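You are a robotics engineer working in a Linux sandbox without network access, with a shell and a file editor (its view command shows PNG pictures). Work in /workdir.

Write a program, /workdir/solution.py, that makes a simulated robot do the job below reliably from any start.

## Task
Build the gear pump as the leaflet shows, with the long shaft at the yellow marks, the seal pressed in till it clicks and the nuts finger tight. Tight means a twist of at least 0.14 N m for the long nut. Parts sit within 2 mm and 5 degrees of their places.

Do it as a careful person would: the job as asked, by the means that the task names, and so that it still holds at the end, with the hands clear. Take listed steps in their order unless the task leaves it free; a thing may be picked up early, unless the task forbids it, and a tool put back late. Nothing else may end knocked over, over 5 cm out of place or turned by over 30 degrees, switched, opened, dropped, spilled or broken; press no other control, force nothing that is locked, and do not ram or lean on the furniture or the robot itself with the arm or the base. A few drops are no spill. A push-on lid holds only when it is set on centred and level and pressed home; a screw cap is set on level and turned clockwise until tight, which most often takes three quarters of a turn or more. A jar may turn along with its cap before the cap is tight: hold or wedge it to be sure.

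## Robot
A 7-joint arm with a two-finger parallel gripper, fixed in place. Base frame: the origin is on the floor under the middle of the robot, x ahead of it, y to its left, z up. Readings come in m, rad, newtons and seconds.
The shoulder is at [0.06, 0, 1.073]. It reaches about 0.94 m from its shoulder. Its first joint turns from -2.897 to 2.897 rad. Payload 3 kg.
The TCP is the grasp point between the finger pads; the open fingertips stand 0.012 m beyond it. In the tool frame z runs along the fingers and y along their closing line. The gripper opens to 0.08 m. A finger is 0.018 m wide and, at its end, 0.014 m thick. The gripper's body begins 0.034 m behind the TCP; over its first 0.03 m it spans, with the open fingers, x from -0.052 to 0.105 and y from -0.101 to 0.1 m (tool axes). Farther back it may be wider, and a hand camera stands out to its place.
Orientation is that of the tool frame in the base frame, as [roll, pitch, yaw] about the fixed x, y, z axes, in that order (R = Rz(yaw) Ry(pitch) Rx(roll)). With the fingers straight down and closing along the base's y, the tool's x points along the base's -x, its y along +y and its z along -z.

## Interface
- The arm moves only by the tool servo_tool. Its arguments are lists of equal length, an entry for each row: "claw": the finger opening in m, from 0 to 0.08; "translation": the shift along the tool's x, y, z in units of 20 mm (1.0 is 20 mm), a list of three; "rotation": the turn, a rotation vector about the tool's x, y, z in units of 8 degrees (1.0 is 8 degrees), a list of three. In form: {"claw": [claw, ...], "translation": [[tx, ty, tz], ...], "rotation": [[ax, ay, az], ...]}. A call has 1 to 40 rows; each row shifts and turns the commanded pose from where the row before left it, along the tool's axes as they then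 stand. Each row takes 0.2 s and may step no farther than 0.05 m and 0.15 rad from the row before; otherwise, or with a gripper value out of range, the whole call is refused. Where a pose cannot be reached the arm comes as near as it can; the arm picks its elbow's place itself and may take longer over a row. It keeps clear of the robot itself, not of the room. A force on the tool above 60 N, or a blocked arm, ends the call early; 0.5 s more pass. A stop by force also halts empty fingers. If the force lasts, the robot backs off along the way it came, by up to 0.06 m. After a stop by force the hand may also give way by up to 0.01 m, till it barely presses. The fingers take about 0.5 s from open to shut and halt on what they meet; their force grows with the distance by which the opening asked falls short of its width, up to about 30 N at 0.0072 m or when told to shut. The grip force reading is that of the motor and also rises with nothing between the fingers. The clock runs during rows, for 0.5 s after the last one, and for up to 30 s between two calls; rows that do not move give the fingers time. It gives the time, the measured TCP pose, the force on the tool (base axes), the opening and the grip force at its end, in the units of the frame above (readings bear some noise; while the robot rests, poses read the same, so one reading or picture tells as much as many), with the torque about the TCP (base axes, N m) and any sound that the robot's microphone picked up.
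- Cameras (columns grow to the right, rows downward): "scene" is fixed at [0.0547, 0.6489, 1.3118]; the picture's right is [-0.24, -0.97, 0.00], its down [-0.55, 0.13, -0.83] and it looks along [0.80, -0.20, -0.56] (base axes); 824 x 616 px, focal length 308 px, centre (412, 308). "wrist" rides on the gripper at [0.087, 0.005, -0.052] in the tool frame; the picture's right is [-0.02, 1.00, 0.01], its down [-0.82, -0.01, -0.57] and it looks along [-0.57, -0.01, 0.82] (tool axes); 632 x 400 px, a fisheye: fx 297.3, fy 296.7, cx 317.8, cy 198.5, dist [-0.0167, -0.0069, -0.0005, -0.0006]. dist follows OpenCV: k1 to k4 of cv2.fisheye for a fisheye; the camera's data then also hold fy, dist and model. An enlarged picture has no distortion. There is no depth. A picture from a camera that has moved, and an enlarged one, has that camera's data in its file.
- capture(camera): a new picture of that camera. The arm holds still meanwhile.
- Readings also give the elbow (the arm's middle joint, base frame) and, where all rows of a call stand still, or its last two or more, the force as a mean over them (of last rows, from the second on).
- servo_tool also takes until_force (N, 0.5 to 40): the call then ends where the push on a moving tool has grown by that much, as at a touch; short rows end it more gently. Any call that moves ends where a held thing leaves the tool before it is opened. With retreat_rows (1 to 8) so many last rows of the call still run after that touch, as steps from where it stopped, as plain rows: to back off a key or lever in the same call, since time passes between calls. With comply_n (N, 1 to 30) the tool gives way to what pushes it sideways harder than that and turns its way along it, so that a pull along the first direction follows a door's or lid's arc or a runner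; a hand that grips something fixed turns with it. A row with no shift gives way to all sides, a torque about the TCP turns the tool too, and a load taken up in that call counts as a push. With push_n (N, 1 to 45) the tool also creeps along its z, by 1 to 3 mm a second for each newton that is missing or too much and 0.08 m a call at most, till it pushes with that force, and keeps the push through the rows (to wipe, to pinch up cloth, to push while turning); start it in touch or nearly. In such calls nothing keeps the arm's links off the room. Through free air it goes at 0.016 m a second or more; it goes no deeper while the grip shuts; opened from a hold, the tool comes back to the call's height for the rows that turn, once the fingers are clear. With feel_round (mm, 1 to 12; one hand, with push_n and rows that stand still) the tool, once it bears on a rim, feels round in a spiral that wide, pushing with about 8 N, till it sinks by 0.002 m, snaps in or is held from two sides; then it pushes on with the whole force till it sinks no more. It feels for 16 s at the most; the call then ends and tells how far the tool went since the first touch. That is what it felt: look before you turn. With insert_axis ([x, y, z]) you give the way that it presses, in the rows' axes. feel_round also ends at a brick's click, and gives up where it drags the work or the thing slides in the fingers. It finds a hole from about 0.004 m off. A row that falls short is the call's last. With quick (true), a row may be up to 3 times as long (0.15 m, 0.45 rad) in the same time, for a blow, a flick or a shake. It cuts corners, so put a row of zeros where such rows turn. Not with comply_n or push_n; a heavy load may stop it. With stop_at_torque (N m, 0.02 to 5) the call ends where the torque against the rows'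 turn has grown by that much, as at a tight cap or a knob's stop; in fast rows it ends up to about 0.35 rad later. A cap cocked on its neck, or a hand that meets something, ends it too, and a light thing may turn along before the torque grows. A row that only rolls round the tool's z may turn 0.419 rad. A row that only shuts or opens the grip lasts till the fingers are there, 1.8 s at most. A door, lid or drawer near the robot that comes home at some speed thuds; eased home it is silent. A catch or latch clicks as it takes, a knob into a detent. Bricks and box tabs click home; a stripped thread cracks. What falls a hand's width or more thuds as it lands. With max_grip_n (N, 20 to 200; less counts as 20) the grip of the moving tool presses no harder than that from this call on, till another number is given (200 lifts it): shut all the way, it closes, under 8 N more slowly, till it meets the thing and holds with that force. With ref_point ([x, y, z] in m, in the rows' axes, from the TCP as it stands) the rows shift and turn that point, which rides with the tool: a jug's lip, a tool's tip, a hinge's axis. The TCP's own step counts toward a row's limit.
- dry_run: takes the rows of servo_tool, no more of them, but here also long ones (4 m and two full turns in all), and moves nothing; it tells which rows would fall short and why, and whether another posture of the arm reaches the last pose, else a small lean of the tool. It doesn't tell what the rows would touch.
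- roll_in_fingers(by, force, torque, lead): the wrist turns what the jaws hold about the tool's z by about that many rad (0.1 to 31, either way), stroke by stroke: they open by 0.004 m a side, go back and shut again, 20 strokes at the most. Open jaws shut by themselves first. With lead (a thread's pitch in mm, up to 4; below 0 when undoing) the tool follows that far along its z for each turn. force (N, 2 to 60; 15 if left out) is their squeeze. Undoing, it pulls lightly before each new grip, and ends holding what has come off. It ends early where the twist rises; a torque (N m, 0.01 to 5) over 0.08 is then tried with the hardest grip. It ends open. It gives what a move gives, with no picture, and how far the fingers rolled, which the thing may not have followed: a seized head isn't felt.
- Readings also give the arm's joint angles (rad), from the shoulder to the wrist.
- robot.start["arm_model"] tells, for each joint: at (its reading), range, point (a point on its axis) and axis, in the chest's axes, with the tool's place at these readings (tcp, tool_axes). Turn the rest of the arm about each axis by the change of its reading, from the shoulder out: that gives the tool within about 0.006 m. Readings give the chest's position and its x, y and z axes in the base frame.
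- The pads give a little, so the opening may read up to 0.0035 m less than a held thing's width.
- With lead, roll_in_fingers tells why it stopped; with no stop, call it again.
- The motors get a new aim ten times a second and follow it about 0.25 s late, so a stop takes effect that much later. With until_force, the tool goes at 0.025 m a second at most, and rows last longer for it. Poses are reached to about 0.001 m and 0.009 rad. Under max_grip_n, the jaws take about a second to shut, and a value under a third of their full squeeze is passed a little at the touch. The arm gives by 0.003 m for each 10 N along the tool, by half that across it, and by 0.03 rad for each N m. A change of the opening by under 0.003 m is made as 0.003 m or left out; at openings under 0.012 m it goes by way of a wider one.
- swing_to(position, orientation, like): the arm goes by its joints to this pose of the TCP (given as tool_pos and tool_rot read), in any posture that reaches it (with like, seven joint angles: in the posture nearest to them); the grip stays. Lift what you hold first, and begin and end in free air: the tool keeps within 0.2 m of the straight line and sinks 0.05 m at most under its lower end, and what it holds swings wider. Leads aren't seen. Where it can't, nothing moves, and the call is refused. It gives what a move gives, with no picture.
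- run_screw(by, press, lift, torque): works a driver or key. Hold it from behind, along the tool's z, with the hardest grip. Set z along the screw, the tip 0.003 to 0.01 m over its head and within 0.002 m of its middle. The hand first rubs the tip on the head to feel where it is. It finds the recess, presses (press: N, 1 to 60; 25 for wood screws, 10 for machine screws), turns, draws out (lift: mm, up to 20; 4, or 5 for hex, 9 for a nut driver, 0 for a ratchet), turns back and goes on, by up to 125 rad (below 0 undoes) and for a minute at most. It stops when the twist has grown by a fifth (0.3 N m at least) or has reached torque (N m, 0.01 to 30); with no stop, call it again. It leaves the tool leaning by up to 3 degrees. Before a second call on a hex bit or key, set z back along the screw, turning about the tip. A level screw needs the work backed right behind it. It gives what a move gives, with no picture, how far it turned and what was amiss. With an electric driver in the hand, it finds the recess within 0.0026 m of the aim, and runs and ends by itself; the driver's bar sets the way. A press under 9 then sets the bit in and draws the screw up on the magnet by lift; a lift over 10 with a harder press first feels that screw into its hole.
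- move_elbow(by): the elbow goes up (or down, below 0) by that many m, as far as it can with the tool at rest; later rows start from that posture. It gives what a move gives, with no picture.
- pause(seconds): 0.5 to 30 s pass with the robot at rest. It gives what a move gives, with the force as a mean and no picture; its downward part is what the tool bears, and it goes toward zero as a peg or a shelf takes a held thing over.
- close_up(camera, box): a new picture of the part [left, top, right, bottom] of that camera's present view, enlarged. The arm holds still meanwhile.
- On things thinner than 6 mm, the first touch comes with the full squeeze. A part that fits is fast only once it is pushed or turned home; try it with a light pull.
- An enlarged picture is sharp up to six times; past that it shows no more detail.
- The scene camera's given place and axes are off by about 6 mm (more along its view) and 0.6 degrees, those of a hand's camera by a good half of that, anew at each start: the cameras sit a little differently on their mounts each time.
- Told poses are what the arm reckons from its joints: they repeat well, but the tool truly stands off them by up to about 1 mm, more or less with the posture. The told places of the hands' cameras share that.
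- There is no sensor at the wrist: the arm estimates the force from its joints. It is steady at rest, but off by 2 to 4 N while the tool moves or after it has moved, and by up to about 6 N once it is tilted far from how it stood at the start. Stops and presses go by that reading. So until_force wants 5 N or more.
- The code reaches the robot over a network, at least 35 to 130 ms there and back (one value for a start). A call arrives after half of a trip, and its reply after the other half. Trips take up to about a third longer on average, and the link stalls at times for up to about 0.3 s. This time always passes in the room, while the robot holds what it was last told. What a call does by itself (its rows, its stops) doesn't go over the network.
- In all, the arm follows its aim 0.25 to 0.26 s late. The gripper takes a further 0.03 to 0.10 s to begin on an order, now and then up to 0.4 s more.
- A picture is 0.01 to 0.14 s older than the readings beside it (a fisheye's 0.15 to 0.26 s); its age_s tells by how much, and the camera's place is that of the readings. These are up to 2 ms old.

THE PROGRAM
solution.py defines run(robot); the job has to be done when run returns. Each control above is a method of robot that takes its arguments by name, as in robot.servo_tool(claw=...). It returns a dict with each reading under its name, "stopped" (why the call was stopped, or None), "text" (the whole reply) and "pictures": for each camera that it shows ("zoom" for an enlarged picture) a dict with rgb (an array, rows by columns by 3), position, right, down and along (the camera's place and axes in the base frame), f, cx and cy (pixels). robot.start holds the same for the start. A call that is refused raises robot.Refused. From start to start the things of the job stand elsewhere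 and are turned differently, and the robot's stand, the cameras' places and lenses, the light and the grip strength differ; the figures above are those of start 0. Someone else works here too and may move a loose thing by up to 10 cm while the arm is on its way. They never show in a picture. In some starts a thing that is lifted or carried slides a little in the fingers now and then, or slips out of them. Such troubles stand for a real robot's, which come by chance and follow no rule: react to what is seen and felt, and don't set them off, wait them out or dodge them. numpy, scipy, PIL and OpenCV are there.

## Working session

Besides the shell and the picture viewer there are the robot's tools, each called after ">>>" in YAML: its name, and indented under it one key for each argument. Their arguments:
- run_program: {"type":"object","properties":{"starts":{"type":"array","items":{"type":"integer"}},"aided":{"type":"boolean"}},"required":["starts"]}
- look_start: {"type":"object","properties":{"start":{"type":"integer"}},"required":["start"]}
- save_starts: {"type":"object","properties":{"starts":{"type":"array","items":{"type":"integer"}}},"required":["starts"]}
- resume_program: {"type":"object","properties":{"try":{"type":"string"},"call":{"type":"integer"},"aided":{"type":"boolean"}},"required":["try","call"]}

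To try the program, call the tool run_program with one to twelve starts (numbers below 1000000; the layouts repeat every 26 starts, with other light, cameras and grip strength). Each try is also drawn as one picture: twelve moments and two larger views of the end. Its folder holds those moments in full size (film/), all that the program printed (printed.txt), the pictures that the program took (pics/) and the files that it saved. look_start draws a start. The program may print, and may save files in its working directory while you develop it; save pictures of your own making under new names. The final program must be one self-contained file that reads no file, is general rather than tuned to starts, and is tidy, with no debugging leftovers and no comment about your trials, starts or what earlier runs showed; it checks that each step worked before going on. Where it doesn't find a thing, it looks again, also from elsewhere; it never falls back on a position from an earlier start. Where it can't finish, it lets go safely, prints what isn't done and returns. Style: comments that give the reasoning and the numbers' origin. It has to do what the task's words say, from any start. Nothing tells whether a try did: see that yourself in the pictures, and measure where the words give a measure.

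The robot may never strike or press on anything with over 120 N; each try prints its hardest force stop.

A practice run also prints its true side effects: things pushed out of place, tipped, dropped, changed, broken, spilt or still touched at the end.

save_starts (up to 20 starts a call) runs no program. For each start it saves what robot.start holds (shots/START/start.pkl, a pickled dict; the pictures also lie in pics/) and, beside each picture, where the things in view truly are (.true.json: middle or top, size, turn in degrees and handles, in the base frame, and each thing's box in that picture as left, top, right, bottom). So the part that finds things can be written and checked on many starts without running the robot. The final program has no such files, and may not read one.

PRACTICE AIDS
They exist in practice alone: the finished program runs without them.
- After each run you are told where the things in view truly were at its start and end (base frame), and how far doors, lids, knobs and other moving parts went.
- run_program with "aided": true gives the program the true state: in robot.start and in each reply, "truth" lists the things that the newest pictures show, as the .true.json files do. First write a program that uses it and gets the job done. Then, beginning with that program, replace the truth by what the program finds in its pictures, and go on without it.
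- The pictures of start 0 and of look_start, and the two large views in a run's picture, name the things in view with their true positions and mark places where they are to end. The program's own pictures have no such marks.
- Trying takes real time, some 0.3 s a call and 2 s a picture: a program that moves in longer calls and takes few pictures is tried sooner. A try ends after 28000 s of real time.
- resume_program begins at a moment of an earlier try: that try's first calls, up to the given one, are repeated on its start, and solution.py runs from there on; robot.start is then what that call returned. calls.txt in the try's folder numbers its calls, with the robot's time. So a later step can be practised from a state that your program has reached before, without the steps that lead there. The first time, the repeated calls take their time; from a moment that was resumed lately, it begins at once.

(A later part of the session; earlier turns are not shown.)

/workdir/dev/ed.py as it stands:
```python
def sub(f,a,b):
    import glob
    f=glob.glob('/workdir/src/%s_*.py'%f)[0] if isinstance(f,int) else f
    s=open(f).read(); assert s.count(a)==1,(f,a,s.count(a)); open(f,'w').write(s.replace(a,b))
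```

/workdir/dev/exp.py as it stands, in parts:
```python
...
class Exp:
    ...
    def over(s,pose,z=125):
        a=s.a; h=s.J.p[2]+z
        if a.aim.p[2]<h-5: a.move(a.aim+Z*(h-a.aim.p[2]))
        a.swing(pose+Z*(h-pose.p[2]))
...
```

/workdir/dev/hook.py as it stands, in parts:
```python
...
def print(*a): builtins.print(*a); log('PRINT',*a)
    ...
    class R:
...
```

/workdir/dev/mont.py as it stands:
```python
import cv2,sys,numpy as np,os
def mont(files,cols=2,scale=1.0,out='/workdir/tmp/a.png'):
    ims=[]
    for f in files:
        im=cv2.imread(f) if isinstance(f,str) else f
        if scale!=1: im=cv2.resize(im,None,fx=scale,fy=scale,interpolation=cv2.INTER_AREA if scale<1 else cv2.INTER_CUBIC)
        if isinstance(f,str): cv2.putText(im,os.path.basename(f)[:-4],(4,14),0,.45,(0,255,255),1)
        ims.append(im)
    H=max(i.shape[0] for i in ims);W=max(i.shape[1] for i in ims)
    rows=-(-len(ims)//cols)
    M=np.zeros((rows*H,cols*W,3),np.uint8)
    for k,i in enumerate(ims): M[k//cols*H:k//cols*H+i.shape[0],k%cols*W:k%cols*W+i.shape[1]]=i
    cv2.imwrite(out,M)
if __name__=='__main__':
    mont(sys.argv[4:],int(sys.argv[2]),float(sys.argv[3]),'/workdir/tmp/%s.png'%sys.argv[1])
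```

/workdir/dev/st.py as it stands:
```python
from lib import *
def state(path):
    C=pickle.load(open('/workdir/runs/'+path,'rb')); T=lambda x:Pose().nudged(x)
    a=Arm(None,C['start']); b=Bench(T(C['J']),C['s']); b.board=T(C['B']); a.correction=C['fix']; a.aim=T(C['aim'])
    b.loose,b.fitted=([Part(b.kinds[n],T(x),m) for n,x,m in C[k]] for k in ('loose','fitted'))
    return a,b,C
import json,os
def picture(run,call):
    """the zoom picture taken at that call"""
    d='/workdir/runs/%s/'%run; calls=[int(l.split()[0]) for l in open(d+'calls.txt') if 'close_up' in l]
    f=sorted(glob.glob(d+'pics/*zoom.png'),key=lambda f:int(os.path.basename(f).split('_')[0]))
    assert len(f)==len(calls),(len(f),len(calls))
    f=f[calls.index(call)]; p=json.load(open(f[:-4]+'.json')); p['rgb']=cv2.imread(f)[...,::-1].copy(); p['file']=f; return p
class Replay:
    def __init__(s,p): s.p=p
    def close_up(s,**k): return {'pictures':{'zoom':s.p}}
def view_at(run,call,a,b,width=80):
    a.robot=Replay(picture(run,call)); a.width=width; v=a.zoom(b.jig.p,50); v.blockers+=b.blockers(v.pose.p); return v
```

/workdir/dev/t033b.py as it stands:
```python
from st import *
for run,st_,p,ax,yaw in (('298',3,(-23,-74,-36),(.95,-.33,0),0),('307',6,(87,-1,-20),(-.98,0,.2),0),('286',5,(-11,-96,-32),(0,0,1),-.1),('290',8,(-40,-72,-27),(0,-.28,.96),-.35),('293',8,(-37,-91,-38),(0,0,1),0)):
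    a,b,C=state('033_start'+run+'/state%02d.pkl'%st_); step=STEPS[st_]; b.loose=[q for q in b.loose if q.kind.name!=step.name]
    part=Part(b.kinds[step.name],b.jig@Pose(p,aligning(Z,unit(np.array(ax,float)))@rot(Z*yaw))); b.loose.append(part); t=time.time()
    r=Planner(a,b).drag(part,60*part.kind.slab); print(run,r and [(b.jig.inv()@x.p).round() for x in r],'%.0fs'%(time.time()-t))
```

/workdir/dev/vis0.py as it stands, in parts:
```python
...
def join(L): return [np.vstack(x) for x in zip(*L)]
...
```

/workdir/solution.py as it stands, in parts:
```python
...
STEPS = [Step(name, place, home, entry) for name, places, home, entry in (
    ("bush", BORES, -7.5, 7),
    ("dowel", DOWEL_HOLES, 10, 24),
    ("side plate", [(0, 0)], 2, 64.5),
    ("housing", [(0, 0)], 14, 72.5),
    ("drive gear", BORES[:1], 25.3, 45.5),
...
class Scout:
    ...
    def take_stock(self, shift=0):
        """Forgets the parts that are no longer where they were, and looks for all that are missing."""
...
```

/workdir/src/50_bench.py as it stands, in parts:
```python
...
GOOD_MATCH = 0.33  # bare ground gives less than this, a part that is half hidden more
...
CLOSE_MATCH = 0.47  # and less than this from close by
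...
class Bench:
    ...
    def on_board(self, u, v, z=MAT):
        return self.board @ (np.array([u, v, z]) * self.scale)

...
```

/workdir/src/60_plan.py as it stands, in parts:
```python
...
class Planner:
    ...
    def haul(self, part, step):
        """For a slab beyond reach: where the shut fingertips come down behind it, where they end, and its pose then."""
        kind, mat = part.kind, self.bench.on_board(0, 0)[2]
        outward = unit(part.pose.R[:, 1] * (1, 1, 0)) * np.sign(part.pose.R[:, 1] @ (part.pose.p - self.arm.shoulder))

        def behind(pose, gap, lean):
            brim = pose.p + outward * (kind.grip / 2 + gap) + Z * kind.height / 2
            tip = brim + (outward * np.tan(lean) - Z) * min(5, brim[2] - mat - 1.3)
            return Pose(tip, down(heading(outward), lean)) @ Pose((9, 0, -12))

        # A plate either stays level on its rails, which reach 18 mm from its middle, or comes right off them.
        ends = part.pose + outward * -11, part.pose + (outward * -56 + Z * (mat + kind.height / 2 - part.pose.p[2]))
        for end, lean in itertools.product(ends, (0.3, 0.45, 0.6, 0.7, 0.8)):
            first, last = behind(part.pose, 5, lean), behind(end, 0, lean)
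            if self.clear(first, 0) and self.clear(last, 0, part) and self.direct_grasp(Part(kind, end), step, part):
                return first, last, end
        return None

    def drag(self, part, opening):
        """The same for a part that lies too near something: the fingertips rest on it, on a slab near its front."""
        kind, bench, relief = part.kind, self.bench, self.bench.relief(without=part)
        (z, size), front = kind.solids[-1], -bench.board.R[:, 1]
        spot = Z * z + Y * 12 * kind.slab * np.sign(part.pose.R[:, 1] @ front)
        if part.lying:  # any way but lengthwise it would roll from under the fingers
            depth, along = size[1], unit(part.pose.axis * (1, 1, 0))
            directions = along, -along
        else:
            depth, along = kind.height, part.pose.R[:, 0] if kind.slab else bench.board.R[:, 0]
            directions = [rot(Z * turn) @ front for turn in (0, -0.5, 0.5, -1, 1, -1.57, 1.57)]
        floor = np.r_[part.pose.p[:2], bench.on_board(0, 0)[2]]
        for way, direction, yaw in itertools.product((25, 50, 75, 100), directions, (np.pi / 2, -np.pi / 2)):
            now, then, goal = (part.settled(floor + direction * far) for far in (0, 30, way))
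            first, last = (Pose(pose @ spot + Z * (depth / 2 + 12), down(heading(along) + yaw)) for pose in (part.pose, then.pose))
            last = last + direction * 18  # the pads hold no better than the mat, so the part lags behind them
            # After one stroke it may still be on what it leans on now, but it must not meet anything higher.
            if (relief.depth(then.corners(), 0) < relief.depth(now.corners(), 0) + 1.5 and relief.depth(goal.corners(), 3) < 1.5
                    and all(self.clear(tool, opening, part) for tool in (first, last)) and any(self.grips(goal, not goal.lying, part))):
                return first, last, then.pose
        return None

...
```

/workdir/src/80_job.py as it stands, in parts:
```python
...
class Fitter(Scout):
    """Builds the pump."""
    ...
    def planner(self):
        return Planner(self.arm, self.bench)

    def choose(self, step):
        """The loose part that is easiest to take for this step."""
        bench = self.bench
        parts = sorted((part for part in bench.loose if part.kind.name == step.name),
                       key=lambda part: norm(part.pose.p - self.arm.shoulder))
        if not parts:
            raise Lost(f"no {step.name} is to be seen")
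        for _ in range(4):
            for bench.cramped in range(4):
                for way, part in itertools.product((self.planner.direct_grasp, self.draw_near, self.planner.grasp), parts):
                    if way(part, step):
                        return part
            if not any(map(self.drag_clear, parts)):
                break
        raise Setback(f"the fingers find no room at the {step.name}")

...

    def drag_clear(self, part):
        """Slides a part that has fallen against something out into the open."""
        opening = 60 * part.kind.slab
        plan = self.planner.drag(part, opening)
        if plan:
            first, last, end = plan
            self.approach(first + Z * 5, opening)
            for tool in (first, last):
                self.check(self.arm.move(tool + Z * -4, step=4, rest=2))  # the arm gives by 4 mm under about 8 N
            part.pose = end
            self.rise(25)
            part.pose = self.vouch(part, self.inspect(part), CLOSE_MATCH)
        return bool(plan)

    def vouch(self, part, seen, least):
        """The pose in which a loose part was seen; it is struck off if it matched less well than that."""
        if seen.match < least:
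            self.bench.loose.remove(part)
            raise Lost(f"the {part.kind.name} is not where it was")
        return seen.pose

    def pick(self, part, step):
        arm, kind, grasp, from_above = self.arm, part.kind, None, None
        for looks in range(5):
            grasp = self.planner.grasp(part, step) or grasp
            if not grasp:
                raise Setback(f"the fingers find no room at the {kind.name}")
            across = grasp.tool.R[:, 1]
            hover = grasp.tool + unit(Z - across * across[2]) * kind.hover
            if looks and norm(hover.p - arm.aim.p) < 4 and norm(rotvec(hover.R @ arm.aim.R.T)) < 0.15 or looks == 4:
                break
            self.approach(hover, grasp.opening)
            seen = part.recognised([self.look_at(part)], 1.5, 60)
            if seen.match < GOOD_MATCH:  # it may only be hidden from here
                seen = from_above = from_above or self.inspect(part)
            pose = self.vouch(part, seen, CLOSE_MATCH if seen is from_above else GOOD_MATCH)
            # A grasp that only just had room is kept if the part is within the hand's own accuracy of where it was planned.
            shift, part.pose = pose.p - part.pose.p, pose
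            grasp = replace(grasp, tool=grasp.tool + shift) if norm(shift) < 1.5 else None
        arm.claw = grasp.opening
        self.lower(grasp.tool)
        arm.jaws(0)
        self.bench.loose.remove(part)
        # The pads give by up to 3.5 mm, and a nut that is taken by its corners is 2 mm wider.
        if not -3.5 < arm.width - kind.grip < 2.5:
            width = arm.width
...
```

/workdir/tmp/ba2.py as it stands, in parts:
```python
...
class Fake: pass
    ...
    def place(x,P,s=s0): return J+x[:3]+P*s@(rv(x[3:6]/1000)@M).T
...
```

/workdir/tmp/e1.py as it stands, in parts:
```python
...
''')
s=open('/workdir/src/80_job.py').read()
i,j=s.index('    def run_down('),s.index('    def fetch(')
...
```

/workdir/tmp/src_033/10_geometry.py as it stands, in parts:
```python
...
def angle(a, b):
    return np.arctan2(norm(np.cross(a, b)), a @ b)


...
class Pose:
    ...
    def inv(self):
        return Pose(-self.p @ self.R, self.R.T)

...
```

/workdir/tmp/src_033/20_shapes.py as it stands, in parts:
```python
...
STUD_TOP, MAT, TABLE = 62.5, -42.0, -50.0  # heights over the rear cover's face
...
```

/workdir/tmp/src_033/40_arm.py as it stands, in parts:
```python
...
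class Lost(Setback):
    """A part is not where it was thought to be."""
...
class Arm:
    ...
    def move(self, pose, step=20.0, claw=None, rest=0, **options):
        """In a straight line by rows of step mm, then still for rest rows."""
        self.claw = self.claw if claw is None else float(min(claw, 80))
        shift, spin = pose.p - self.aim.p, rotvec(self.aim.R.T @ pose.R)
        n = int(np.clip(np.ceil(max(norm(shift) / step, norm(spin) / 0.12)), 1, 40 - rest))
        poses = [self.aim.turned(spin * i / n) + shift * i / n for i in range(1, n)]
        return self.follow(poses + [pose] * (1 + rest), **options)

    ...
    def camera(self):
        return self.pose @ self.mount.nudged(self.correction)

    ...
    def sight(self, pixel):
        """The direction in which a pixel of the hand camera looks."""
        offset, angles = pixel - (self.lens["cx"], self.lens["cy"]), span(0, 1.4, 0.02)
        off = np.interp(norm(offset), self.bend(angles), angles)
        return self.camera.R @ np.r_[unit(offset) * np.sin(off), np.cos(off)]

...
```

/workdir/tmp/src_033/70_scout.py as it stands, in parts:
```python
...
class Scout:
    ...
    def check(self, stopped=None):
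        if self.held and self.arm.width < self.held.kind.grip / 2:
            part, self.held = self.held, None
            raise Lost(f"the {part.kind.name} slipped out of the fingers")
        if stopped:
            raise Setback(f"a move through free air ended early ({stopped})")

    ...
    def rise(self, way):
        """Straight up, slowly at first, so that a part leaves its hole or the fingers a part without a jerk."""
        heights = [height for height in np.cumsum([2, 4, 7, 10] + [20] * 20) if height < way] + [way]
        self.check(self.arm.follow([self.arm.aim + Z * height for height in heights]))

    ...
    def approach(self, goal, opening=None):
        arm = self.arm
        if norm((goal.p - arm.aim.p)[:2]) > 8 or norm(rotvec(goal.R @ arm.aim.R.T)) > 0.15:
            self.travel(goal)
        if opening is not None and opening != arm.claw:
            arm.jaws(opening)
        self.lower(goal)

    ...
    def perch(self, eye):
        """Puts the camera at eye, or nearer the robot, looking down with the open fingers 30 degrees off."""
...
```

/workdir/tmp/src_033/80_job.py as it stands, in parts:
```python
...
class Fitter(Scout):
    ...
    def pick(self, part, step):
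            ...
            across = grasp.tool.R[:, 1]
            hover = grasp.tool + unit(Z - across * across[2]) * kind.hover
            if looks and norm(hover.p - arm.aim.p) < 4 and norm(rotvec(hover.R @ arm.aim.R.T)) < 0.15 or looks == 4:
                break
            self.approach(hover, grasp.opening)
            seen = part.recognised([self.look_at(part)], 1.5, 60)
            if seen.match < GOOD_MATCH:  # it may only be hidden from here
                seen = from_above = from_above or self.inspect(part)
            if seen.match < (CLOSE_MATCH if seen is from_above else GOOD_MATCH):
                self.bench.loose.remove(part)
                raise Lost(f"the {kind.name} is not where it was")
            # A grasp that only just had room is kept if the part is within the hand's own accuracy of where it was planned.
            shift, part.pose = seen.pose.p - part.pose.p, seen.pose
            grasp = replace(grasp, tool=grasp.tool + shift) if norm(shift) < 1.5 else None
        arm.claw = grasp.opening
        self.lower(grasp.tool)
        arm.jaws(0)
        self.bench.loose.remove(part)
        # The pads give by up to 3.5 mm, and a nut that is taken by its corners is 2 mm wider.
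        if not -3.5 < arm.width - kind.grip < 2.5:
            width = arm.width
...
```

```bash
cd /workdir; for r in 036_start290 037_start286; do dev/lg $r | grep -v "stock\|V swing\|V servo_tool \(3\|2[0-9]\) " | sed 's/\] \[[^]]*\] \(0\.[0-9]*\) [0-9.]* q7.*/]/' | cut -c1-130 | head -34; echo; done
```

```text
322|517|502 STEP 4 side plate
322|517|502 PRINT side plate: no side plate is to be seen; trying again
352|540|526 see washer 0.44 d [-0.1 -0.4 0.1][0 0 0] J [-325.8 -179.9 -31.9]
356|568|558 V servo_tool 5 [-43.7 -82 -11.6] [-7.0, -6.5, 20.7]
357|569|574 V servo_tool 15 [-44.1 -127.5 -25.6] [3.6, 1.5, 8.1]
358|573|577 V servo_tool 5 [-44.2 -130.9 -5.3] [-1.1, 1.0, -1.2]
359|574|578 V servo_tool 4 [-44.4 -130.9 86.9] [-0.4, 0.9, -0.6]
365|584|583 see side plate 0.82 d [4.3 -7.2 -0.2][-6 -2 226] J [-41.5 -93.4 -39.7]
369|605|607 V servo_tool 5 [-42.9 -105.5 -25.4] [-2.4, -1.4, 7.3]
370|606|624 V servo_tool 15 [-42.5 -153.3 -29.2] [0.5, 0.7, -0.6]
371|610|626 V servo_tool 5 [-42.9 -153.6 -4] [1.5, -0.1, -1.2]
372|611|627 V servo_tool 4 [-42.6 -153.9 87.5] [-0.1, 0.1, -1.3]
378|622|633 see side plate 0.14 d [-0.5 -5.6 -0.1][0 0 -326] J [-40.3 -117.9 -39.5]
378|622|633 PRINT side plate: the side plate is not where it was; trying again
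412|669|687 V servo_tool 5 [-43.7 -112.5 -25.2] [-3.3, -0.5, 7.9]
413|671|702 V servo_tool 15 [-44.1 -160.9 -29.1] [0.5, -0.2, -0.4]
414|674|705 V servo_tool 5 [-43.9 -160.7 -4.7] [0.4, 0.2, -1.2]
415|676|706 V servo_tool 4 [-44.1 -160.8 87.7] [0.2, 0.3, -1.3]
421|685|711 see side plate 0.14 d [-2.4 -5.3 0.1][8 8 -364] J [-40.5 -125.2 -39.3]
421|685|711 PRINT side plate: the side plate is not where it was; trying again
451|706|743 pick [-44.1 -107.8 -40.2]
455|726|752 see side plate 0.65 d [-0.4 -0.3 0.6][-2 -2 0] J [-43.8 -107.5 -39.6]
456|726|758 V servo_tool 7 [-73.7 -105.9 -29.4] [1.2, -0.1, 1.7]
458|730|774 V servo_tool 5 [-73.6 -106.7 1.2] [-0.1, 0.1, -4.0]
460|733|776 see side plate 0.60 d [-0.4 -0.1 0.5][0 0 -4] J [-43.2 -107.3 -8.7]
460|733|776 held [30.4 -0.1 10.1] [0 0 -1000] w 56.7 49.0
460|733|776 set_down
461|733|778 V servo_tool 4 [-73.8 -107 86.3] [0.1, 1.2, -4.5]
464|742|789 see side plate 0.62 d [-0 -0 -0][0 0 0] J [30.2 -206.9 -20.6]
465|742|791 V servo_tool 6 [-0.1 -202.2 -27] [1.0, 1.6, -3.5]
466|744|792 V servo_tool 2 [-0.3 -202.2 -28] [0.4, 0.7, -3.6]
467|744|794 V servo_tool 2 [-0.2 -202.4 -29] [-0.1, 0.1, -3.8]
468|745|798 V servo_tool 2 [-0.3 -202.3 -29.2] [0.1, 0.4, -2.1]
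468|746|798 press [-0.3 -202.2 -28.7] left -0.3 0.7/-4 -0.3/-4 -0.5/-2

392|540|533 STEP 5 housing
392|540|533 PRINT housing: no housing is to be seen; trying again
427|593|599 V servo_tool 5 [-11.6 -107.4 -10] [-3.3, -1.5, 8.0]
428|595|622 V servo_tool 15 [27.6 -133.3 -10] [-1.8, 2.8, 7.8]
429|598|627 V servo_tool 5 [29.3 -134.9 11.2] [-2.5, -0.8, 0.2]
430|600|628 V servo_tool 4 [29 -135.3 89.5] [-2.0, -0.3, -1.2]
436|610|635 see housing 0.09 d [-4.2 1 0.2][0 0 -3] J [18.2 -113.5 -31.9]
436|610|635 PRINT housing: the housing is not where it was; trying again
470|664|706 V servo_tool 5 [-3.2 -111.9 -10.1] [-4.3, -1.3, 6.7]
471|666|731 V servo_tool 15 [36 -137.8 -10] [-3.3, 2.2, 7.2]
472|670|736 V servo_tool 5 [36.8 -138.5 11.5] [-1.5, -1.2, -0.3]
473|671|737 V servo_tool 4 [37 -138.7 89.4] [-0.5, -1.5, 0.2]
479|682|744 see housing 0.09 d [1 -1.5 -0.1][0 0 9] J [21.1 -115 -32.2]
479|682|744 PRINT housing: the housing is not where it was; trying again
514|734|833 V servo_tool 1 [-0.3 -118 -13.9] [-3.5, -1.2, 1.3]
515|735|834 V servo_tool 5 [-0.5 -117.6 11.8] [-3.6, 0.4, -0.1]
515|736|834 pick [-2.2 -158.2 -32.1]
516|736|834 V servo_tool 4 [-0.7 -117.7 89.9] [-3.7, -1.2, 0.4]
519|746|841 V servo_tool 19 [-2.2 -158.3 3.9] [-2.0, 0.3, 0.5]
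520|751|842 see housing 0.67 d [-4.2 -3.2 0.3][0 -1 -5] J [2.1 -155.2 -31.8]
521|751|843 V servo_tool 4 [1.8 -156 4] [-1.9, -1.0, 1.3]
522|752|844 see housing 0.63 d [0 -0.1 -0.2][0 0 0] J [2 -155.1 -32]
523|752|845 V servo_tool 9 [2 -155.5 -26.5] [-2.8, -0.4, 0.9]
525|757|857 V servo_tool 5 [1.6 -155.6 5.4] [-3.3, -0.7, -1.9]
527|760|860 see housing 0.58 d [0.2 -0.1 0.8][-1 0 2] J [1.6 -155.4 0.3]
527|760|860 see housing 0.58 d [0.2 -0.1 0.8][0 0 2] J [1.6 -155.4 0.3]
527|760|860 held [0.2 0.1 5.2] [-0 -1 -1000] w 57.8 40.7
528|760|862 V servo_tool 2 [30.6 -140.2 37.4] [-2.0, -0.3, -2.4]
532|766|870 jig 0.75 [0 0.1 -0][0 0 0]
533|766|871 see housing 0.59 d [0 -0 -0][0 0 1] J [-0.4 -0 107.4]
533|766|871 see housing 0.59 d [0 -0 -0][0 0 1] J [-0.4 -0 107.4]
534|766|875 V servo_tool 9 [0.1 -0.5 80.2] [-2.0, -0.1, -1.3]
537|771|879 V servo_tool 2 [0.3 0.2 72.4] [-3.4, -0.5, -2.2]
538|772|880 V servo_tool 2 [0.3 0.2 72.5] [-3.5, -0.5, -2.2]
```

```bash
cd /workdir; cat > tmp/e.py <<'E'
from ed import sub
sub(80,'''        for _ in range(4):
            for bench.cramped in range(4):
                for way, part in itertools.product((self.planner.direct_grasp, self.draw_near, self.planner.grasp), parts):
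                    if way(part, step):
                        return part
            if not any(map(self.drag_clear, parts)):
                break
''','''        for bench.cramped in range(4):
            for way, part in itertools.product((self.planner.direct_grasp, self.draw_near, self.planner.grasp), parts):
                if way(part, step):
                    return part
        self.drag_clear(parts[0])
''')
s=open('/workdir/src/80_job.py').read(); a=s.index('    def drag_clear('); b=s.index('    def pick(self')
sub(80,s[a:b],'''    def drag_clear(self, part):
        """Strokes a part that has fallen against something toward the open mat; it then has to be found anew."""
        opening = 60 * part.kind.slab
        stroke = self.planner.drag(part, opening)
        for _ in range(2 * bool(stroke)):  # the fingertips hold no better than the mat, so the part lags behind them
            self.approach(stroke[0] + Z * 5, opening)
            self.check(self.arm.move(stroke[0] + Z * -4, step=4, rest=2))  # the arm gives by 4 mm under about 8 N
            self.arm.move(stroke[1] + Z * -4, step=4, until_force=20)
            self.rise(25)
        self.bench.loose.remove(part)

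''')
sub(80,'''            pose = self.vouch(part, seen, CLOSE_MATCH if seen is from_above else GOOD_MATCH)
''','''            if seen.match < (CLOSE_MATCH if seen is from_above else GOOD_MATCH):
                self.bench.loose.remove(part)
                raise Lost(f"the {kind.name} is not where it was")
''')
sub(80,"shift, part.pose = pose.p - part.pose.p, pose","shift, part.pose = seen.pose.p - part.pose.p, seen.pose")
sub(60,'''        """The same for a part that lies too near something: the fingertips rest on it, on a slab near its front."""''','''        """The ends of a stroke, with the fingertips resting on the part, toward where it can be gripped; or None."""''')
sub(60,'''(0, 30, way))''','''(0, 40, way))''')
sub(60,'''            last = last + direction * 18  # the pads hold no better than the mat, so the part lags behind them
''','')
sub(60,"return first, last, then.pose","return first, last")
sub(60,'''        spot = Z * z + Y * 12 * kind.slab * np.sign(part.pose.R[:, 1] @ front)
''','''        spot = Z * z + Y * 8 * kind.slab * np.sign(part.pose.R[:, 1] @ front)  # a slab that leans must not be levered up
''')
E
dev/py tmp/e.py; TO=200 dev/py dev/t033b.py; cat dev/plan_test.py | head -40
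```

```text
298 [array([-23., -74., -20]), array([15., -87., -20])] 1s
307 None 0s
286 [array([-12., -104., -10]), array([22., -126., -10])] 1s
290 None 0s
293 [array([-37., -99., -24]), array([-37., -139., -25])] 2s
from data2 import *
def bench_of(k):
    C=load(k); J=C['J']; J=Pose(J.p,rot(Z*heading(J.R[:,0]))); b=Bench(J,C['s']); a=Arm(None,C['start'])
    for t in C['T']:
        if t['name'] in NAMES:
            kd=b.kinds[NAMES[t['name']]]; R=rot(Z*np.radians(t['yaw']))
            if t['tilt']>20: R=rot(J.R[:,0]*np.radians(t['tilt']))@J.R
            b.loose.append(Part(kd,Pose(np.array(t['centre'])*1000,R)))
    return a,b
if __name__=='__main__':
  for k in map(int,sys.argv[1:]):
    a,b=bench_of(k); P=Planner(a,b); out=[]; t0=time.time()
    for st in STEPS:
        kd=b.kinds[st.name]; L=sorted([p for p in b.loose if p.kind is kd],key=lambda p:norm(p.pose.p-a.shoulder))
        if L:
            p=L[0]; g=P.grasp(p,st)
            while not g and b.cramped<3: b.cramped+=1; g=P.grasp(p,st); out.append('L')
            b.cramped=0
            if not g: out.append('NONE:%s%s'%(st.name,(b.jig.inv()@p.pose.p).round()))
            else:
                s=st.name[:2]+'%.0f'%(angle(g.tool.axis,-Z)*100)+('' if g.opening-kd.grip>15 else 'o%.0f'%(g.opening-kd.grip))
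                if not P.seating(g.held,st): s+='B%s'%(b.jig.inv()@P.berth(g.held,st,p).p)[:2].round()
                else:
                    s+='d%.0f'%P.seating(g.held,st)[1]; b.loose.remove(p); a.aim=g.tool+Z*32; a.width=kd.grip; r=P.low_road(g.held,st); b.loose.append(p)
                    s+='(%d,%.0f,%.0f)'%(len(r),max(q.p[2] for q in r)-a.aim.p[2],(b.jig.inv()@(r[-1]@g.held.pose.p))[1]) if r else '(none)'
                out.append(s)
            b.loose.remove(p)
        if st.name!='nut' and not P.tamping(kd,st): out.append('notamp')
        b.fitted.append(Part(kd,b.on_jig(st.place,st.home)))
    print(k,'%.0fs'%(time.time()-t0),' '.join(out),flush=True)
```

```bash
cd /workdir; sed -i 's/spot = Z \* z + Y \* 8 \* kind.slab/spot = Z * z + Y * 12 * kind.slab/' src/60_plan.py; sed -i 's/P.berth(g.held,st,p).p)/P.berth(g.held,st,p)[0].p)/' dev/plan_test.py; TO=200 dev/py dev/t033b.py | grep 290; (TO=500 dev/py dev/plan_test.py 0 1 2 3 4 5 6 7 8 9 10 11 12 > tmp/p1.txt &  TO=500 dev/py dev/plan_test.py 13 14 15 17 18 19 20 21 22 23 24 25 > tmp/p2.txt; wait); head -3 tmp/p1.txt; cat tmp/p1.txt tmp/p2.txt | awk '{s=$1" "$2; for(i=3;i<=NF;i++) if($i ~ /NONE|none|^L|notamp|B\[|Error/) s=s" "$i; print s}' | tr '\n' ';'
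```

```text
290 [array([-44., -83., -16]), array([-44., -123., -26])] 1s
0 8s bu15d8(13,0,-139) bu15d8(13,0,-139) do15d0(17,0,-140) do45d0(20,0,-140) si4d14(18,28,-140) ho0d0(20,31,-140) dr15d0(15,0,-140) id15d6(16,0,-140) si32o7B[300 -210] co0d0(6,30,-140) se0d4(17,31,-140) wa0d0(7,26,-140) wa0d0(17,0,-140) wa0d0(11,26,-140) wa0d0(22,0,-140) nu0d0(11,0,-140)
1 3s bu15d8(9,0,-138) bu15d8(6,24,-139) do0d0(19,14,-140) do0d0(21,0,-140) si0d13(16,32,-140) ho0d0(7,19,-140) dr0d0(18,0,-140) id0d6(16,0,-140) si0d6(20,32,-140) co0d0(17,0,-140) se0d4(22,31,-140) wa0d0(6,0,-140) wa0d0(17,0,-140) wa0d0(11,0,-140) wa0d0(22,0,-140) nu0d0(14,33,-140)
2 3s bu15d8(3,0,-136) bu15d8(14,0,-136) do0d0(18,14,-136) do30d0(20,1,-136) si0d11(16,29,-136) ho0d0(7,29,-136) dr0d0(18,0,-136) id0d6(16,0,-136) si0d6(20,29,-136) co0d0(22,0,-136) se0d4(21,0,-136) wa0d0(9,0,-136) wa0d0(13,0,-136) wa0d0(11,0,-136) wa0d0(20,0,-136) nu0d0(11,0,-136)
0 8s si32o7B[300;1 3s;2 3s;3 3s;4 28s do60B[30;5 24s do75B[233;6 2s;7 3s;8 4s;9 4s;10 19s L;11 3s;12 3s;13 4s;14 4s;15 3s;17 3s;18 3s;19 3s;20 3s;21 3s;22 4s;23 3s;24 3s nu37B[223;25 3s;
```

```bash
cd /workdir; cat > dev/t_perch.py <<'E'
from st import *
for f in sorted(glob.glob('/workdir/runs/03[23]_*/state00.pkl')):
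    a,b,C=state(f[14:]); S=Fitter(a); S.bench=b; got=[]; S.travel=got.append; a.jaws=lambda *x:None; out=[]
    for shift in (0,60):
        for u in (-380,-190,0,190,380):
            S.perch(b.on_board(u,shift-95,MAT+400)); a.pose=got[-1]; r=a.sight(np.array([316.,8])); c=a.camera.p; p=c+r*(b.on_board(0,0)[2]-c[2])/r[2]
            out.append('%.0f'%(b.jig.inv()@p)[1])
        out.append('|')
    print(f[23:26],int(f[23:26])%26,'%.2f'%angle(a.mount.axis,Z),' '.join(out),end=' ;; ')
E
TO=200 dev/py dev/t_perch.py
```

```text
265 5 0.53 138 138 138 131 120 | 196 196 196 189 178 | ;; 266 6 0.55 135 135 135 120 105 | 193 193 193 177 162 | ;; 268 8 0.59 98 98 94 85 72 | 155 155 150 141 129 | ;; 271 11 0.60 98 98 98 108 106 | 158 158 158 164 167 | ;; 272 12 0.57 115 115 109 83 65 | 172 172 165 140 121 | ;; 274 14 0.54 116 116 115 108 97 | 174 174 172 165 155 | ;; 276 16 0.59 100 100 100 91 81 | 158 158 158 149 139 | ;; 277 17 0.59 98 98 90 62 42 | 156 156 148 136 120 | ;; 278 18 0.67 75 75 77 71 62 | 133 133 136 134 129 | ;; 279 19 0.53 127 127 127 124 114 | 184 184 184 180 171 | ;; 280 20 0.59 110 110 105 82 64 | 169 169 164 154 140 | ;; 285 25 0.59 83 83 79 71 44 | 141 141 141 128 117 | ;; 286 0 0.66 71 71 71 72 70 | 131 131 131 132 130 | ;; 287 1 0.63 104 104 104 96 85 | 164 164 164 162 145 | ;; 288 2 0.54 139 139 133 107 87 | 197 197 191 165 146 | ;; 289 3 0.65 85 85 85 66 52 | 141 141 141 134 108 | ;; 290 4 0.61 83 83 83 82 75 | 142 142 142 141 134 | ;; 292 6 0.55 135 135 135 131 121 | 192 192 192 189 179 | ;; 293 7 0.64 96 96 95 90 81 | 154 154 154 149 140 | ;; 295 9 0.63 118 118 118 115 95 | 177 177 177 174 166 | ;; 296 10 0.68 49 49 49 41 16 | 107 107 107 99 88 | ;; 298 12 0.57 101 101 99 83 69 | 157 157 156 140 126 | ;; 301 15 0.55 106 106 111 107 98 | 162 162 167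 167 162 | ;; 307 21 0.53 140 140 140 136 126 | 197 197 197 197 183 | ;; 
```

```bash
cd /workdir; sed -n '1,/^def unit/p' src/10_geometry.py; sed -n '1,/^class Kind/p' src/20_shapes.py
```

```text
import itertools
from dataclasses import dataclass, replace

import cv2
import numpy as np
from numpy.linalg import norm
from scipy.optimize import least_squares
from scipy.spatial.transform import Rotation

# ------------------------------------------------------------------ geometry

X, Y, Z = np.eye(3)


def rot(vector):
    return cv2.Rodrigues(np.asarray(vector, float))[0]


def rotvec(R):
    return Rotation.from_matrix(R).as_rotvec()


def unit(v):

# ------------------------------------------------------------------ the kit
# Dimensions were measured on rectified close-ups of the kit at its largest size. A kit is scaled as
# a whole, and the scale is measured on the jig. A part's frame has its origin in the part's middle.
#
# An outline is an array with a row for each sample of an edge: its point, its tangent, two normals
# that both must face the camera for it to show, and, for the flank of a cylinder, a signed radius
# (the point is then on the axis).

STUDS = [(u, v) for v in (19, -19) for u in (-42, 42)]
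BORES = [(-13.5, 0), (13.5, 0)]  # the first is the one that both yellow marks point at
DOWEL_HOLES = [(0, 21.5), (0, -21.5)]
STUD_TOP, MAT, TABLE = 62.5, -42.0, -50.0  # heights over the rear cover's face
MARKS = np.array([[(-26.2, -54.1), (-0.8, -54.1), (-13.5, -34.8)], [(-75.1, -16.2), (-75.1, 16.2), (-54.8, 0)]])
MARK_HEIGHT = -25.7


def edge(points, tangents, first=Z, second=None, radius=0.0):
    columns = np.broadcast_arrays(points, tangents, first, first if second is None else second)
    return np.c_[np.hstack(columns), np.full(len(points), radius)]


def spokes(n, phase=0.5):
    a = (np.arange(n) + phase) * 2 * np.pi / n
    return np.c_[np.cos(a), np.sin(a), np.zeros(n)]


def circle(centre, r, n=24):
    return edge(centre + spokes(n) * r, np.cross(Z, spokes(n)))


def hole(centre, r, chamfer, n=24):
    out = spokes(n, 0)
    throat = edge(centre + out * r - Z * chamfer, np.cross(Z, out), Z, unit(Z - out))
    return np.r_[circle(centre, r + chamfer, n), throat]


def rod_end(z, r, chamfer, n=24):
    out = spokes(2 * n, 0.25)
    shoulder = out * r + Z * (z - chamfer), np.cross(Z, out)
    return np.r_[circle(Z * z, r - chamfer, n), edge(*shoulder, unit(Z + out))[::2], edge(*shoulder, out)[1::2]]


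def flanks(r, low, high, n, free_end=0):
    """A cylinder's silhouette; for a shaft, free_end tells on which side of its gear it stands out."""
    return np.vstack([edge(np.linspace(low, high, n)[:, None] * Z, Z, Z * free_end, radius=side * r) for side in (1, -1)])


def polygon(corners, z, n, margin=0.2, lean=0.0):
    """The straight sides of a level polygon; lean turns the face that they bound outward."""
    corners = np.c_[np.asarray(corners)[:, :2], np.full(len(corners), z)]
    sides = []
    for a, b in zip(corners, np.roll(corners, -1, 0)):
        out = unit(np.cross(b - a, Z))
        out *= np.sign(out @ (a - corners.mean(0)))
        points = a + np.linspace(margin, 1 - margin, n)[:, None] * (b - a)
        sides.append(edge(points, unit(b - a), Z * np.cos(lean) + out * np.sin(lean)))
    return np.vstack(sides)


def rectangle(u, v):
    return np.array([(u, v), (-u, v), (-u, -v), (u, -v)])


def both_ends(*outlines):
    top = np.vstack(outlines)
    return np.r_[top, top * np.r_[np.tile([1, 1, -1], 4), 1]]


def ring_outline(height, outer, outer_chamfer, inner, inner_chamfer):
    ends = both_ends(rod_end(height / 2, outer, outer_chamfer, 32), hole(Z * height / 2, inner, inner_chamfer, 32))
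    return np.r_[ends, flanks(outer, -height / 3, height / 3, int(height / 2))]


def nut_outline():
    corner = spokes(6, 0)
    ribs = [edge(corner * 7.5 + Z * z, Z, corner) for z in span(-5, 5, 2)]
    ends = both_ends(hole(Z * 7, 4.3, 0.65), polygon(corner * 7.0, 7, 5),
                     polygon(corner * 7.5, 6.55, 3, lean=np.pi / 4), polygon(corner * 7.5, 6.55, 4, lean=np.pi / 2))
    return np.vstack([ends] + ribs)


def slab_outline(height, *holes):
    z = height / 2
    holes = [hole(np.r_[at, z], r, 0.8, 16 if r < 10 else 32) for places, r in ((STUDS, 4.5),) + holes for at in places]
    return np.vstack(holes + [polygon(rectangle(51.45, 28.5), z, 14),
                              polygon(rectangle(52, 29), 0.6 - z, 8, lean=np.pi / 2)])


def housing_outline():
    rims = [hole(np.r_[at, 10], 16.4, 0.8, 40) for at in BORES]
    eight = [rim[rim[:, 0] * np.sign(at[0]) > 2] for rim, at in zip(rims, BORES)]
    return np.vstack([slab_outline(20, (DOWEL_HOLES, 4.2))] + eight)


def cover_outline():
    label = polygon(rectangle(12, 5.5) + (18, 0), 11, 5)
    return np.r_[slab_outline(22, (BORES[:1], 10.9)), label]


def gear_outline(height):
    foot, face = -height / 2, 36.7 - height / 2
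    flank = np.array([(9.6, 1.5, face), (11.8, 1.72, face), (13.2, 1.65, face), (14.4, 1.2, face), (15.6, 0.55, face)])
    half = edge((flank[1:] + flank[:-1]) / 2, unit(np.diff(flank, axis=0)))
    tooth = np.r_[half, half * np.r_[np.tile([1, -1, 1], 4), 1]]
    teeth = [edge(tooth[:, :3] @ R.T, tooth[:, 3:6] @ R.T) for R in (rot(Z * k * np.pi / 5) for k in range(10))]
    tips = [edge(spokes(10, 0) * 15.8 + Z * (face - depth), Z, unit(spokes(10, 0) - 0.5 * Z)) for depth in (3, 8, 12, 17)]
    shafts = [both_ends(rod_end(-foot, 6, 1.2, 32)), flanks(6, face + 3, -foot - 3, 10, 1), flanks(6, foot + 2, foot + 10, 4, -1)]
    return np.vstack(teeth + tips + shafts)


def jig_outline():
    parts = [circle(np.r_[at, 0], 9.9, 48) for at in BORES] + [circle(np.r_[at, 0], 4.85) for at in DOWEL_HOLES]
    parts += [circle(np.r_[at, STUD_TOP], 3.0) for at in STUDS]
    parts += [polygon(spokes(6, 0)[:, :2] * 5.5 + at, -24.65, 3) for at in rectangle(69, 49)]  # bolt heads
    return np.vstack(parts + [polygon(mark, MARK_HEIGHT, 12) for mark in MARKS])


def jig_silhouette():
    """Coarser edges, for views in which the pump or a held part hides most of the fine ones."""
    studs = [flanks(3.9, 4, 60, 15) + np.r_[at, np.zeros(11)] for at in STUDS]
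    return np.vstack(studs + [polygon(rectangle(79.2, 59.2), MARK_HEIGHT, 24, 0.07)])


def scaled(outline, scale):
    return outline * np.r_[[scale] * 3, [1] * 9, scale]


@dataclass(eq=False)
class Kind:
```

```bash
cd /workdir; ls -la pics tmp/*leaf* 2>/dev/null | head; ls runs/001*/pics runs/002*/pics 2>/dev/null | head -30 | tr '\n' ' '
```

```text
pics:
total 8
drwxr-xr-x  2 agent agent 4096 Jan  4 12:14 .
drwxr-xr-x 11 agent agent 4096 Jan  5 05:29 ..
```

```bash
cd /workdir; ls runs | head -12 | tr '\n' ' '; ls runs/00[0-3]*/ | head -60 | tr '\n' ' '; cat > tmp/leaf.py <<'E'
import cv2,glob,numpy as np
fs=sorted(glob.glob('/workdir/runs/033_*/pics/004_wrist.png'))[:4]+sorted(glob.glob('/workdir/runs/033_*/pics/000_scene.png'))[:2]
ims=[cv2.resize(cv2.imread(f),(632,400)) for f in fs]
cv2.imwrite('/workdir/tmp/a.png',np.vstack([np.hstack(ims[i:i+2]) for i in range(0,6,2)]))
E
dev/py tmp/leaf.py
```

```text
003_start20 004_start0 005_start0 006_start0 006_start15 006_start6 007_start5 008_start104 008_start105 008_start106 008_start107 008_start108 pics 
```

View /workdir/tmp/a.png

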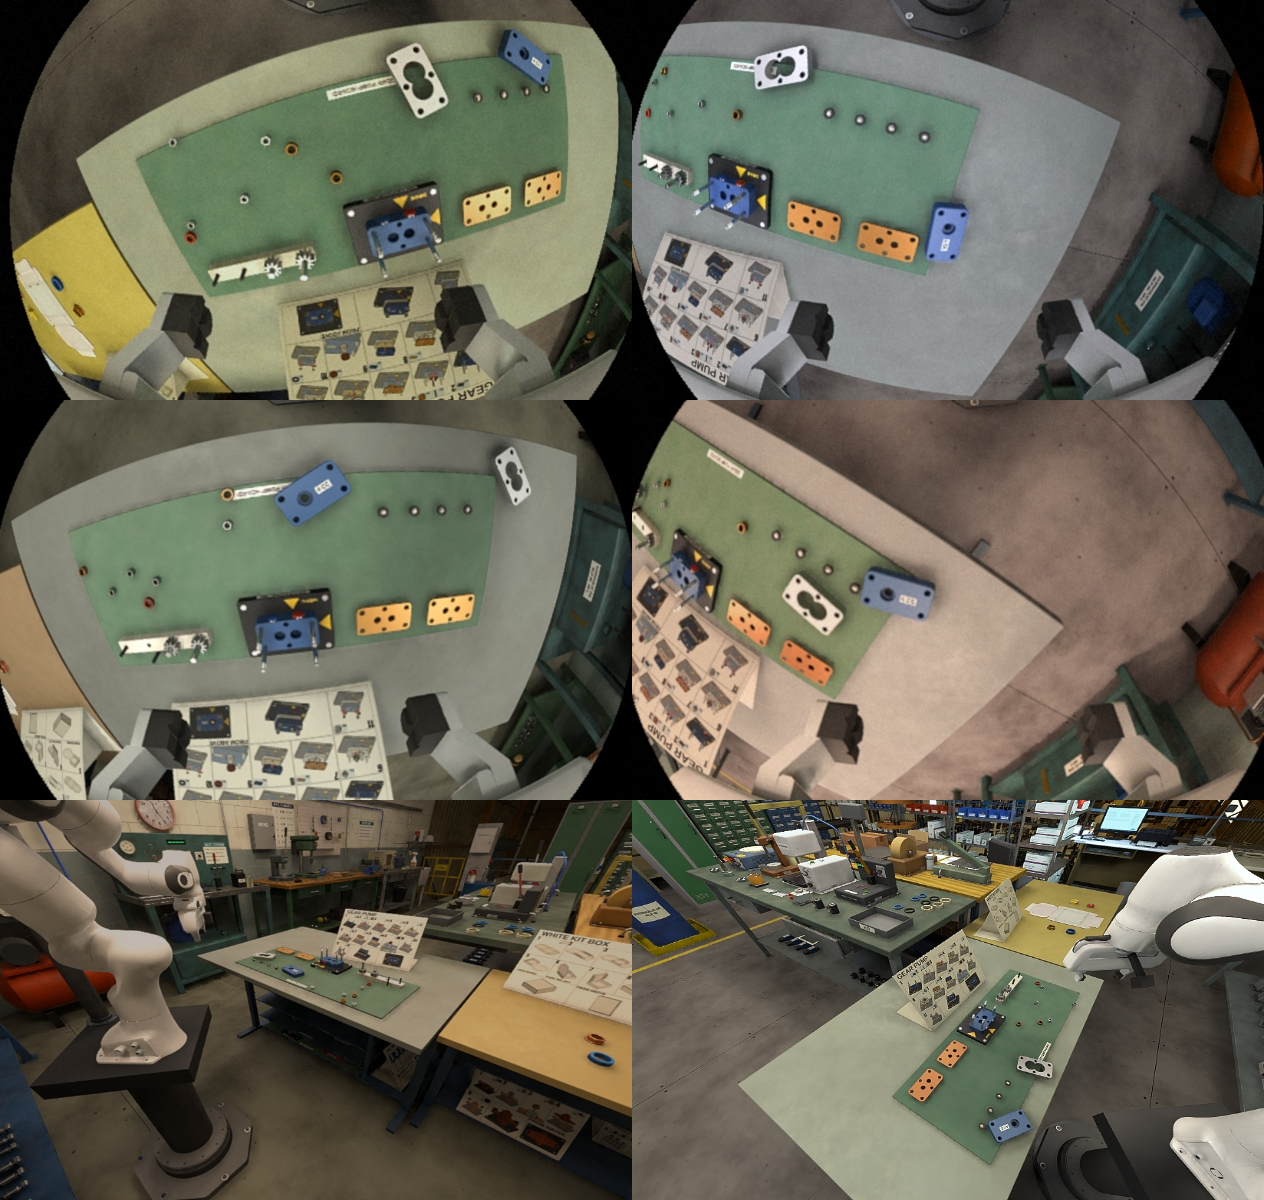

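```bash
cd /workdir; ls runs/003_start20/pics runs/004_start0/pics runs/005_start0/pics old | tr '\n' ' ' | cut -c1-900
```

```text
old: src_ctx2  runs/003_start20/pics: 000_scene.json 000_scene.png 000_wrist.json 000_wrist.png  runs/004_start0/pics: 000_scene.json 000_scene.png 000_wrist.json 000_wrist.png 002_wrist.json 002_wrist.png 003_zoom.json 003_zoom.png 004_zoom.json 004_zoom.png 005_zoom.json 005_zoom.png 006_zoom.json 006_zoom.png 007_zoom.json 007_zoom.png 009_zoom.json 009_zoom.png 012_zoom.json 012_zoom.png 014_zoom.json 014_zoom.png 017_zoom.json 017_zoom.png 019_zoom.json 019_zoom.png 021_zoom.json 021_zoom.png 024_zoom.json 024_zoom.png  runs/005_start0/pics: 000_scene.json 000_scene.png 000_wrist.json 000_wrist.png 070_zoom.json 070_zoom.png 073_zoom.json 073_zoom.png 077_zoom.json 077_zoom.png 078_wrist.json 078_wrist.png 079_scene.json 079_scene.png 
```

```bash
cd /workdir; python3 dev/mont.py a 6 0.3 runs/004_start0/pics/*zoom.png; ls tmp | head -80 | tr '\n' ' '
```

```text
a.png b.png ba.py ba0.png ba15.png ba2.py ba6.png d1.py d2.py e.py e1.py e2.py e3.py e4.py e5.py e6.py fix0.pkl fix15.pkl fix6.pkl j1.py j2.py j3.py lay.py lay2.py leaf.py m.py o.py o1 o2 p1.txt p2.txt s1.py s2.py s3.py src_031 src_032 src_033 src_before_ctx6 t.py t1.py t2.out t2.py t2a.out tri.py 
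```

View /workdir/tmp/a.png

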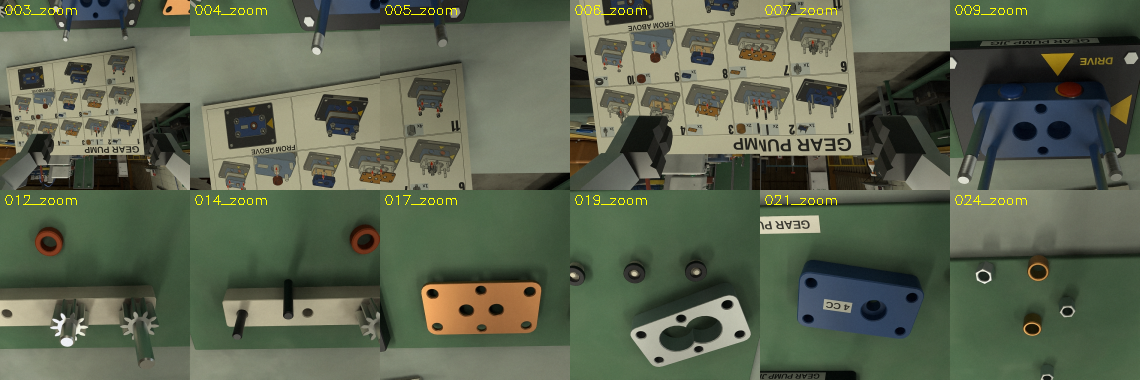

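```bash
cd /workdir; python3 -c "
import cv2,numpy as np
a,b=[cv2.imread('runs/004_start0/pics/00%d_zoom.png'%i)[::-1,::-1] for i in (7,6)]
im=np.hstack([a[100:600,230:],b[100:600,:]]); cv2.imwrite('tmp/a.png',cv2.resize(im,None,fx=1.4,fy=1.4,interpolation=cv2.INTER_CUBIC))"
```

```text
(no output)
```

View /workdir/tmp/a.png

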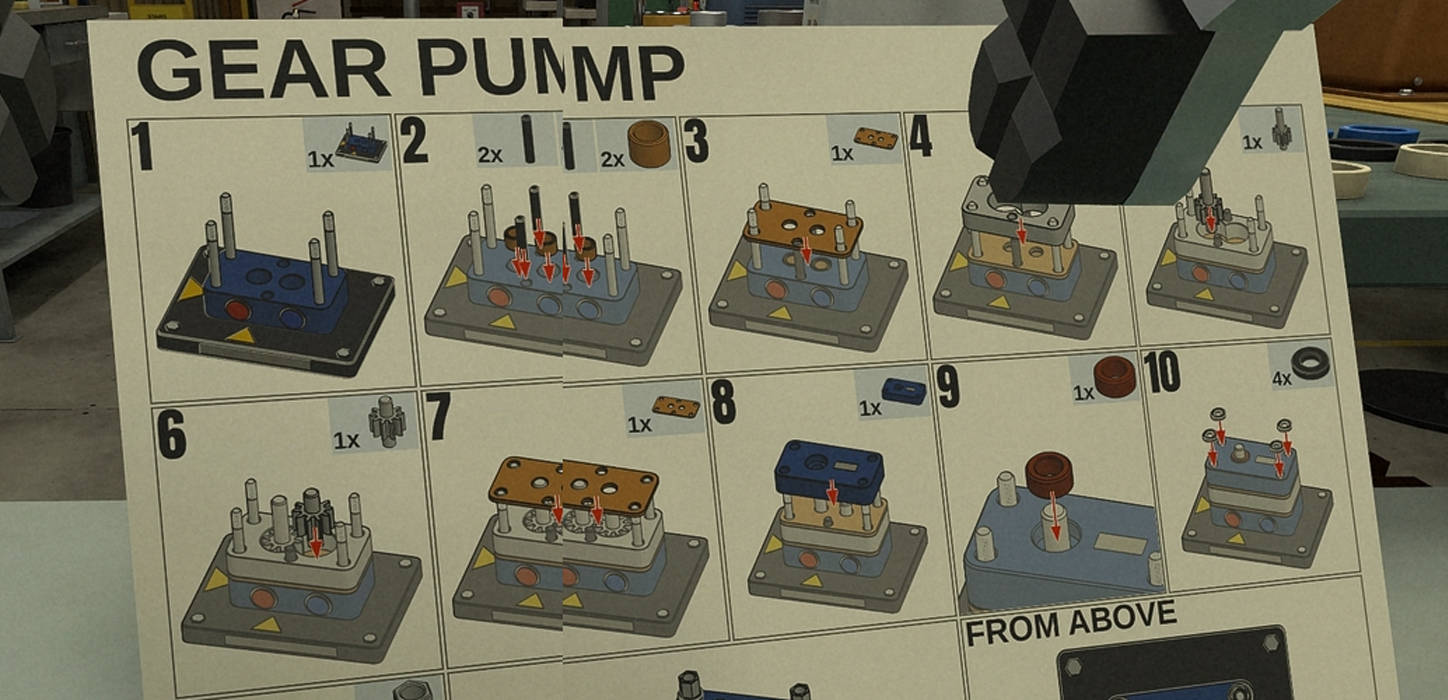

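```bash
cd /workdir; cat > tmp/e.py <<'E'
from ed import sub
sub(10,'import itertools\n','''"""Builds the gear pump on its jig, in the order of its leaflet.

All seeing is done with the hand camera, by fitting the parts' outlines to the edges in enlarged pictures.
Views from all round the jig give its pose, the kit's scale and the camera's true place; a survey of the
board then finds the loose parts. Each part is looked at before it is gripped, in the fingers, and once it is
in its place. Press fits are pushed home with the fingertips, and the nuts are turned till they resist the grip.
A part that has slipped or been moved is looked for again, and stood up first if it has fallen over.

Lengths are in mm and angles in rad unless noted. On the jig and the board, u runs to the right and v away
from the robot, both from the middle of the rear cover's face.
"""
import itertools
''')
sub(80,'''        fitter.take_stock()
''','''        fitter.take_stock()
        if len(fitter.bench.loose) < len(STEPS):
            fitter.take_stock(shift=60)  # this also shows the table behind the board
''')
E
dev/py tmp/e.py; cat > dev/final.sh <<'E'
#!/bin/bash
cd /workdir; cat src/[1-9]*.py > solution.py; python3 -m py_compile solution.py; python3 -m pyflakes solution.py 2>/dev/null; wc -l solution.py; awk 'length>130{print FILENAME": "FNR": "length}' solution.py; grep -n -i "open(\|pickle\|truth\|trial\|start [0-9]\|debug" solution.py
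E
chmod +x dev/final.sh; dev/final.sh; sed -n '/def choose/,/def pick/p' solution.py
```

```text
1803 solution.py
solution.py: 871: 131
solution.py: 1070: 132
solution.py: 1139: 132
solution.py: 1199: 131
solution.py: 1202: 136
solution.py: 1368: 131
solution.py: 1415: 136
solution.py: 1585: 133
solution.py: 1589: 143
    def choose(self, step):
        """The loose part that is easiest to take for this step."""
        bench = self.bench
        parts = sorted((part for part in bench.loose if part.kind.name == step.name),
                       key=lambda part: norm(part.pose.p - self.arm.shoulder))
        if not parts:
            raise Lost(f"no {step.name} is to be seen")
        for bench.cramped in range(4):
            for way, part in itertools.product((self.planner.direct_grasp, self.draw_near, self.planner.grasp), parts):
                if way(part, step):
                    return part
        self.drag_clear(parts[0])
        raise Setback(f"the fingers find no room at the {step.name}")

    def draw_near(self, part, step):
        """Pulls a slab toward the robot if that brings it within reach of an upright hand."""
        plan = part.kind.slab and self.planner.haul(part, step)
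        if plan:
            first, last, end = plan
            self.approach(first, 0)
            self.check(self.arm.move(last, step=3, until_force=10))
            part.pose = end
            self.arm.move(last + unit(first.p - last.p) * 4)
            self.rise(25)
        return bool(plan)

    def drag_clear(self, part):
        """Strokes a part that has fallen against something toward the open mat; it then has to be found anew."""
        opening = 60 * part.kind.slab
        stroke = self.planner.drag(part, opening)
        for _ in range(2 * bool(stroke)):  # the fingertips hold no better than the mat, so the part lags behind them
            self.approach(stroke[0] + Z * 5, opening)
            self.check(self.arm.move(stroke[0] + Z * -4, step=4, rest=2))  # the arm gives by 4 mm under about 8 N
            self.arm.move(stroke[1] + Z * -4, step=4, until_force=20)
            self.rise(25)
        self.bench.loose.remove(part)

    def pick(self, part, step):
```

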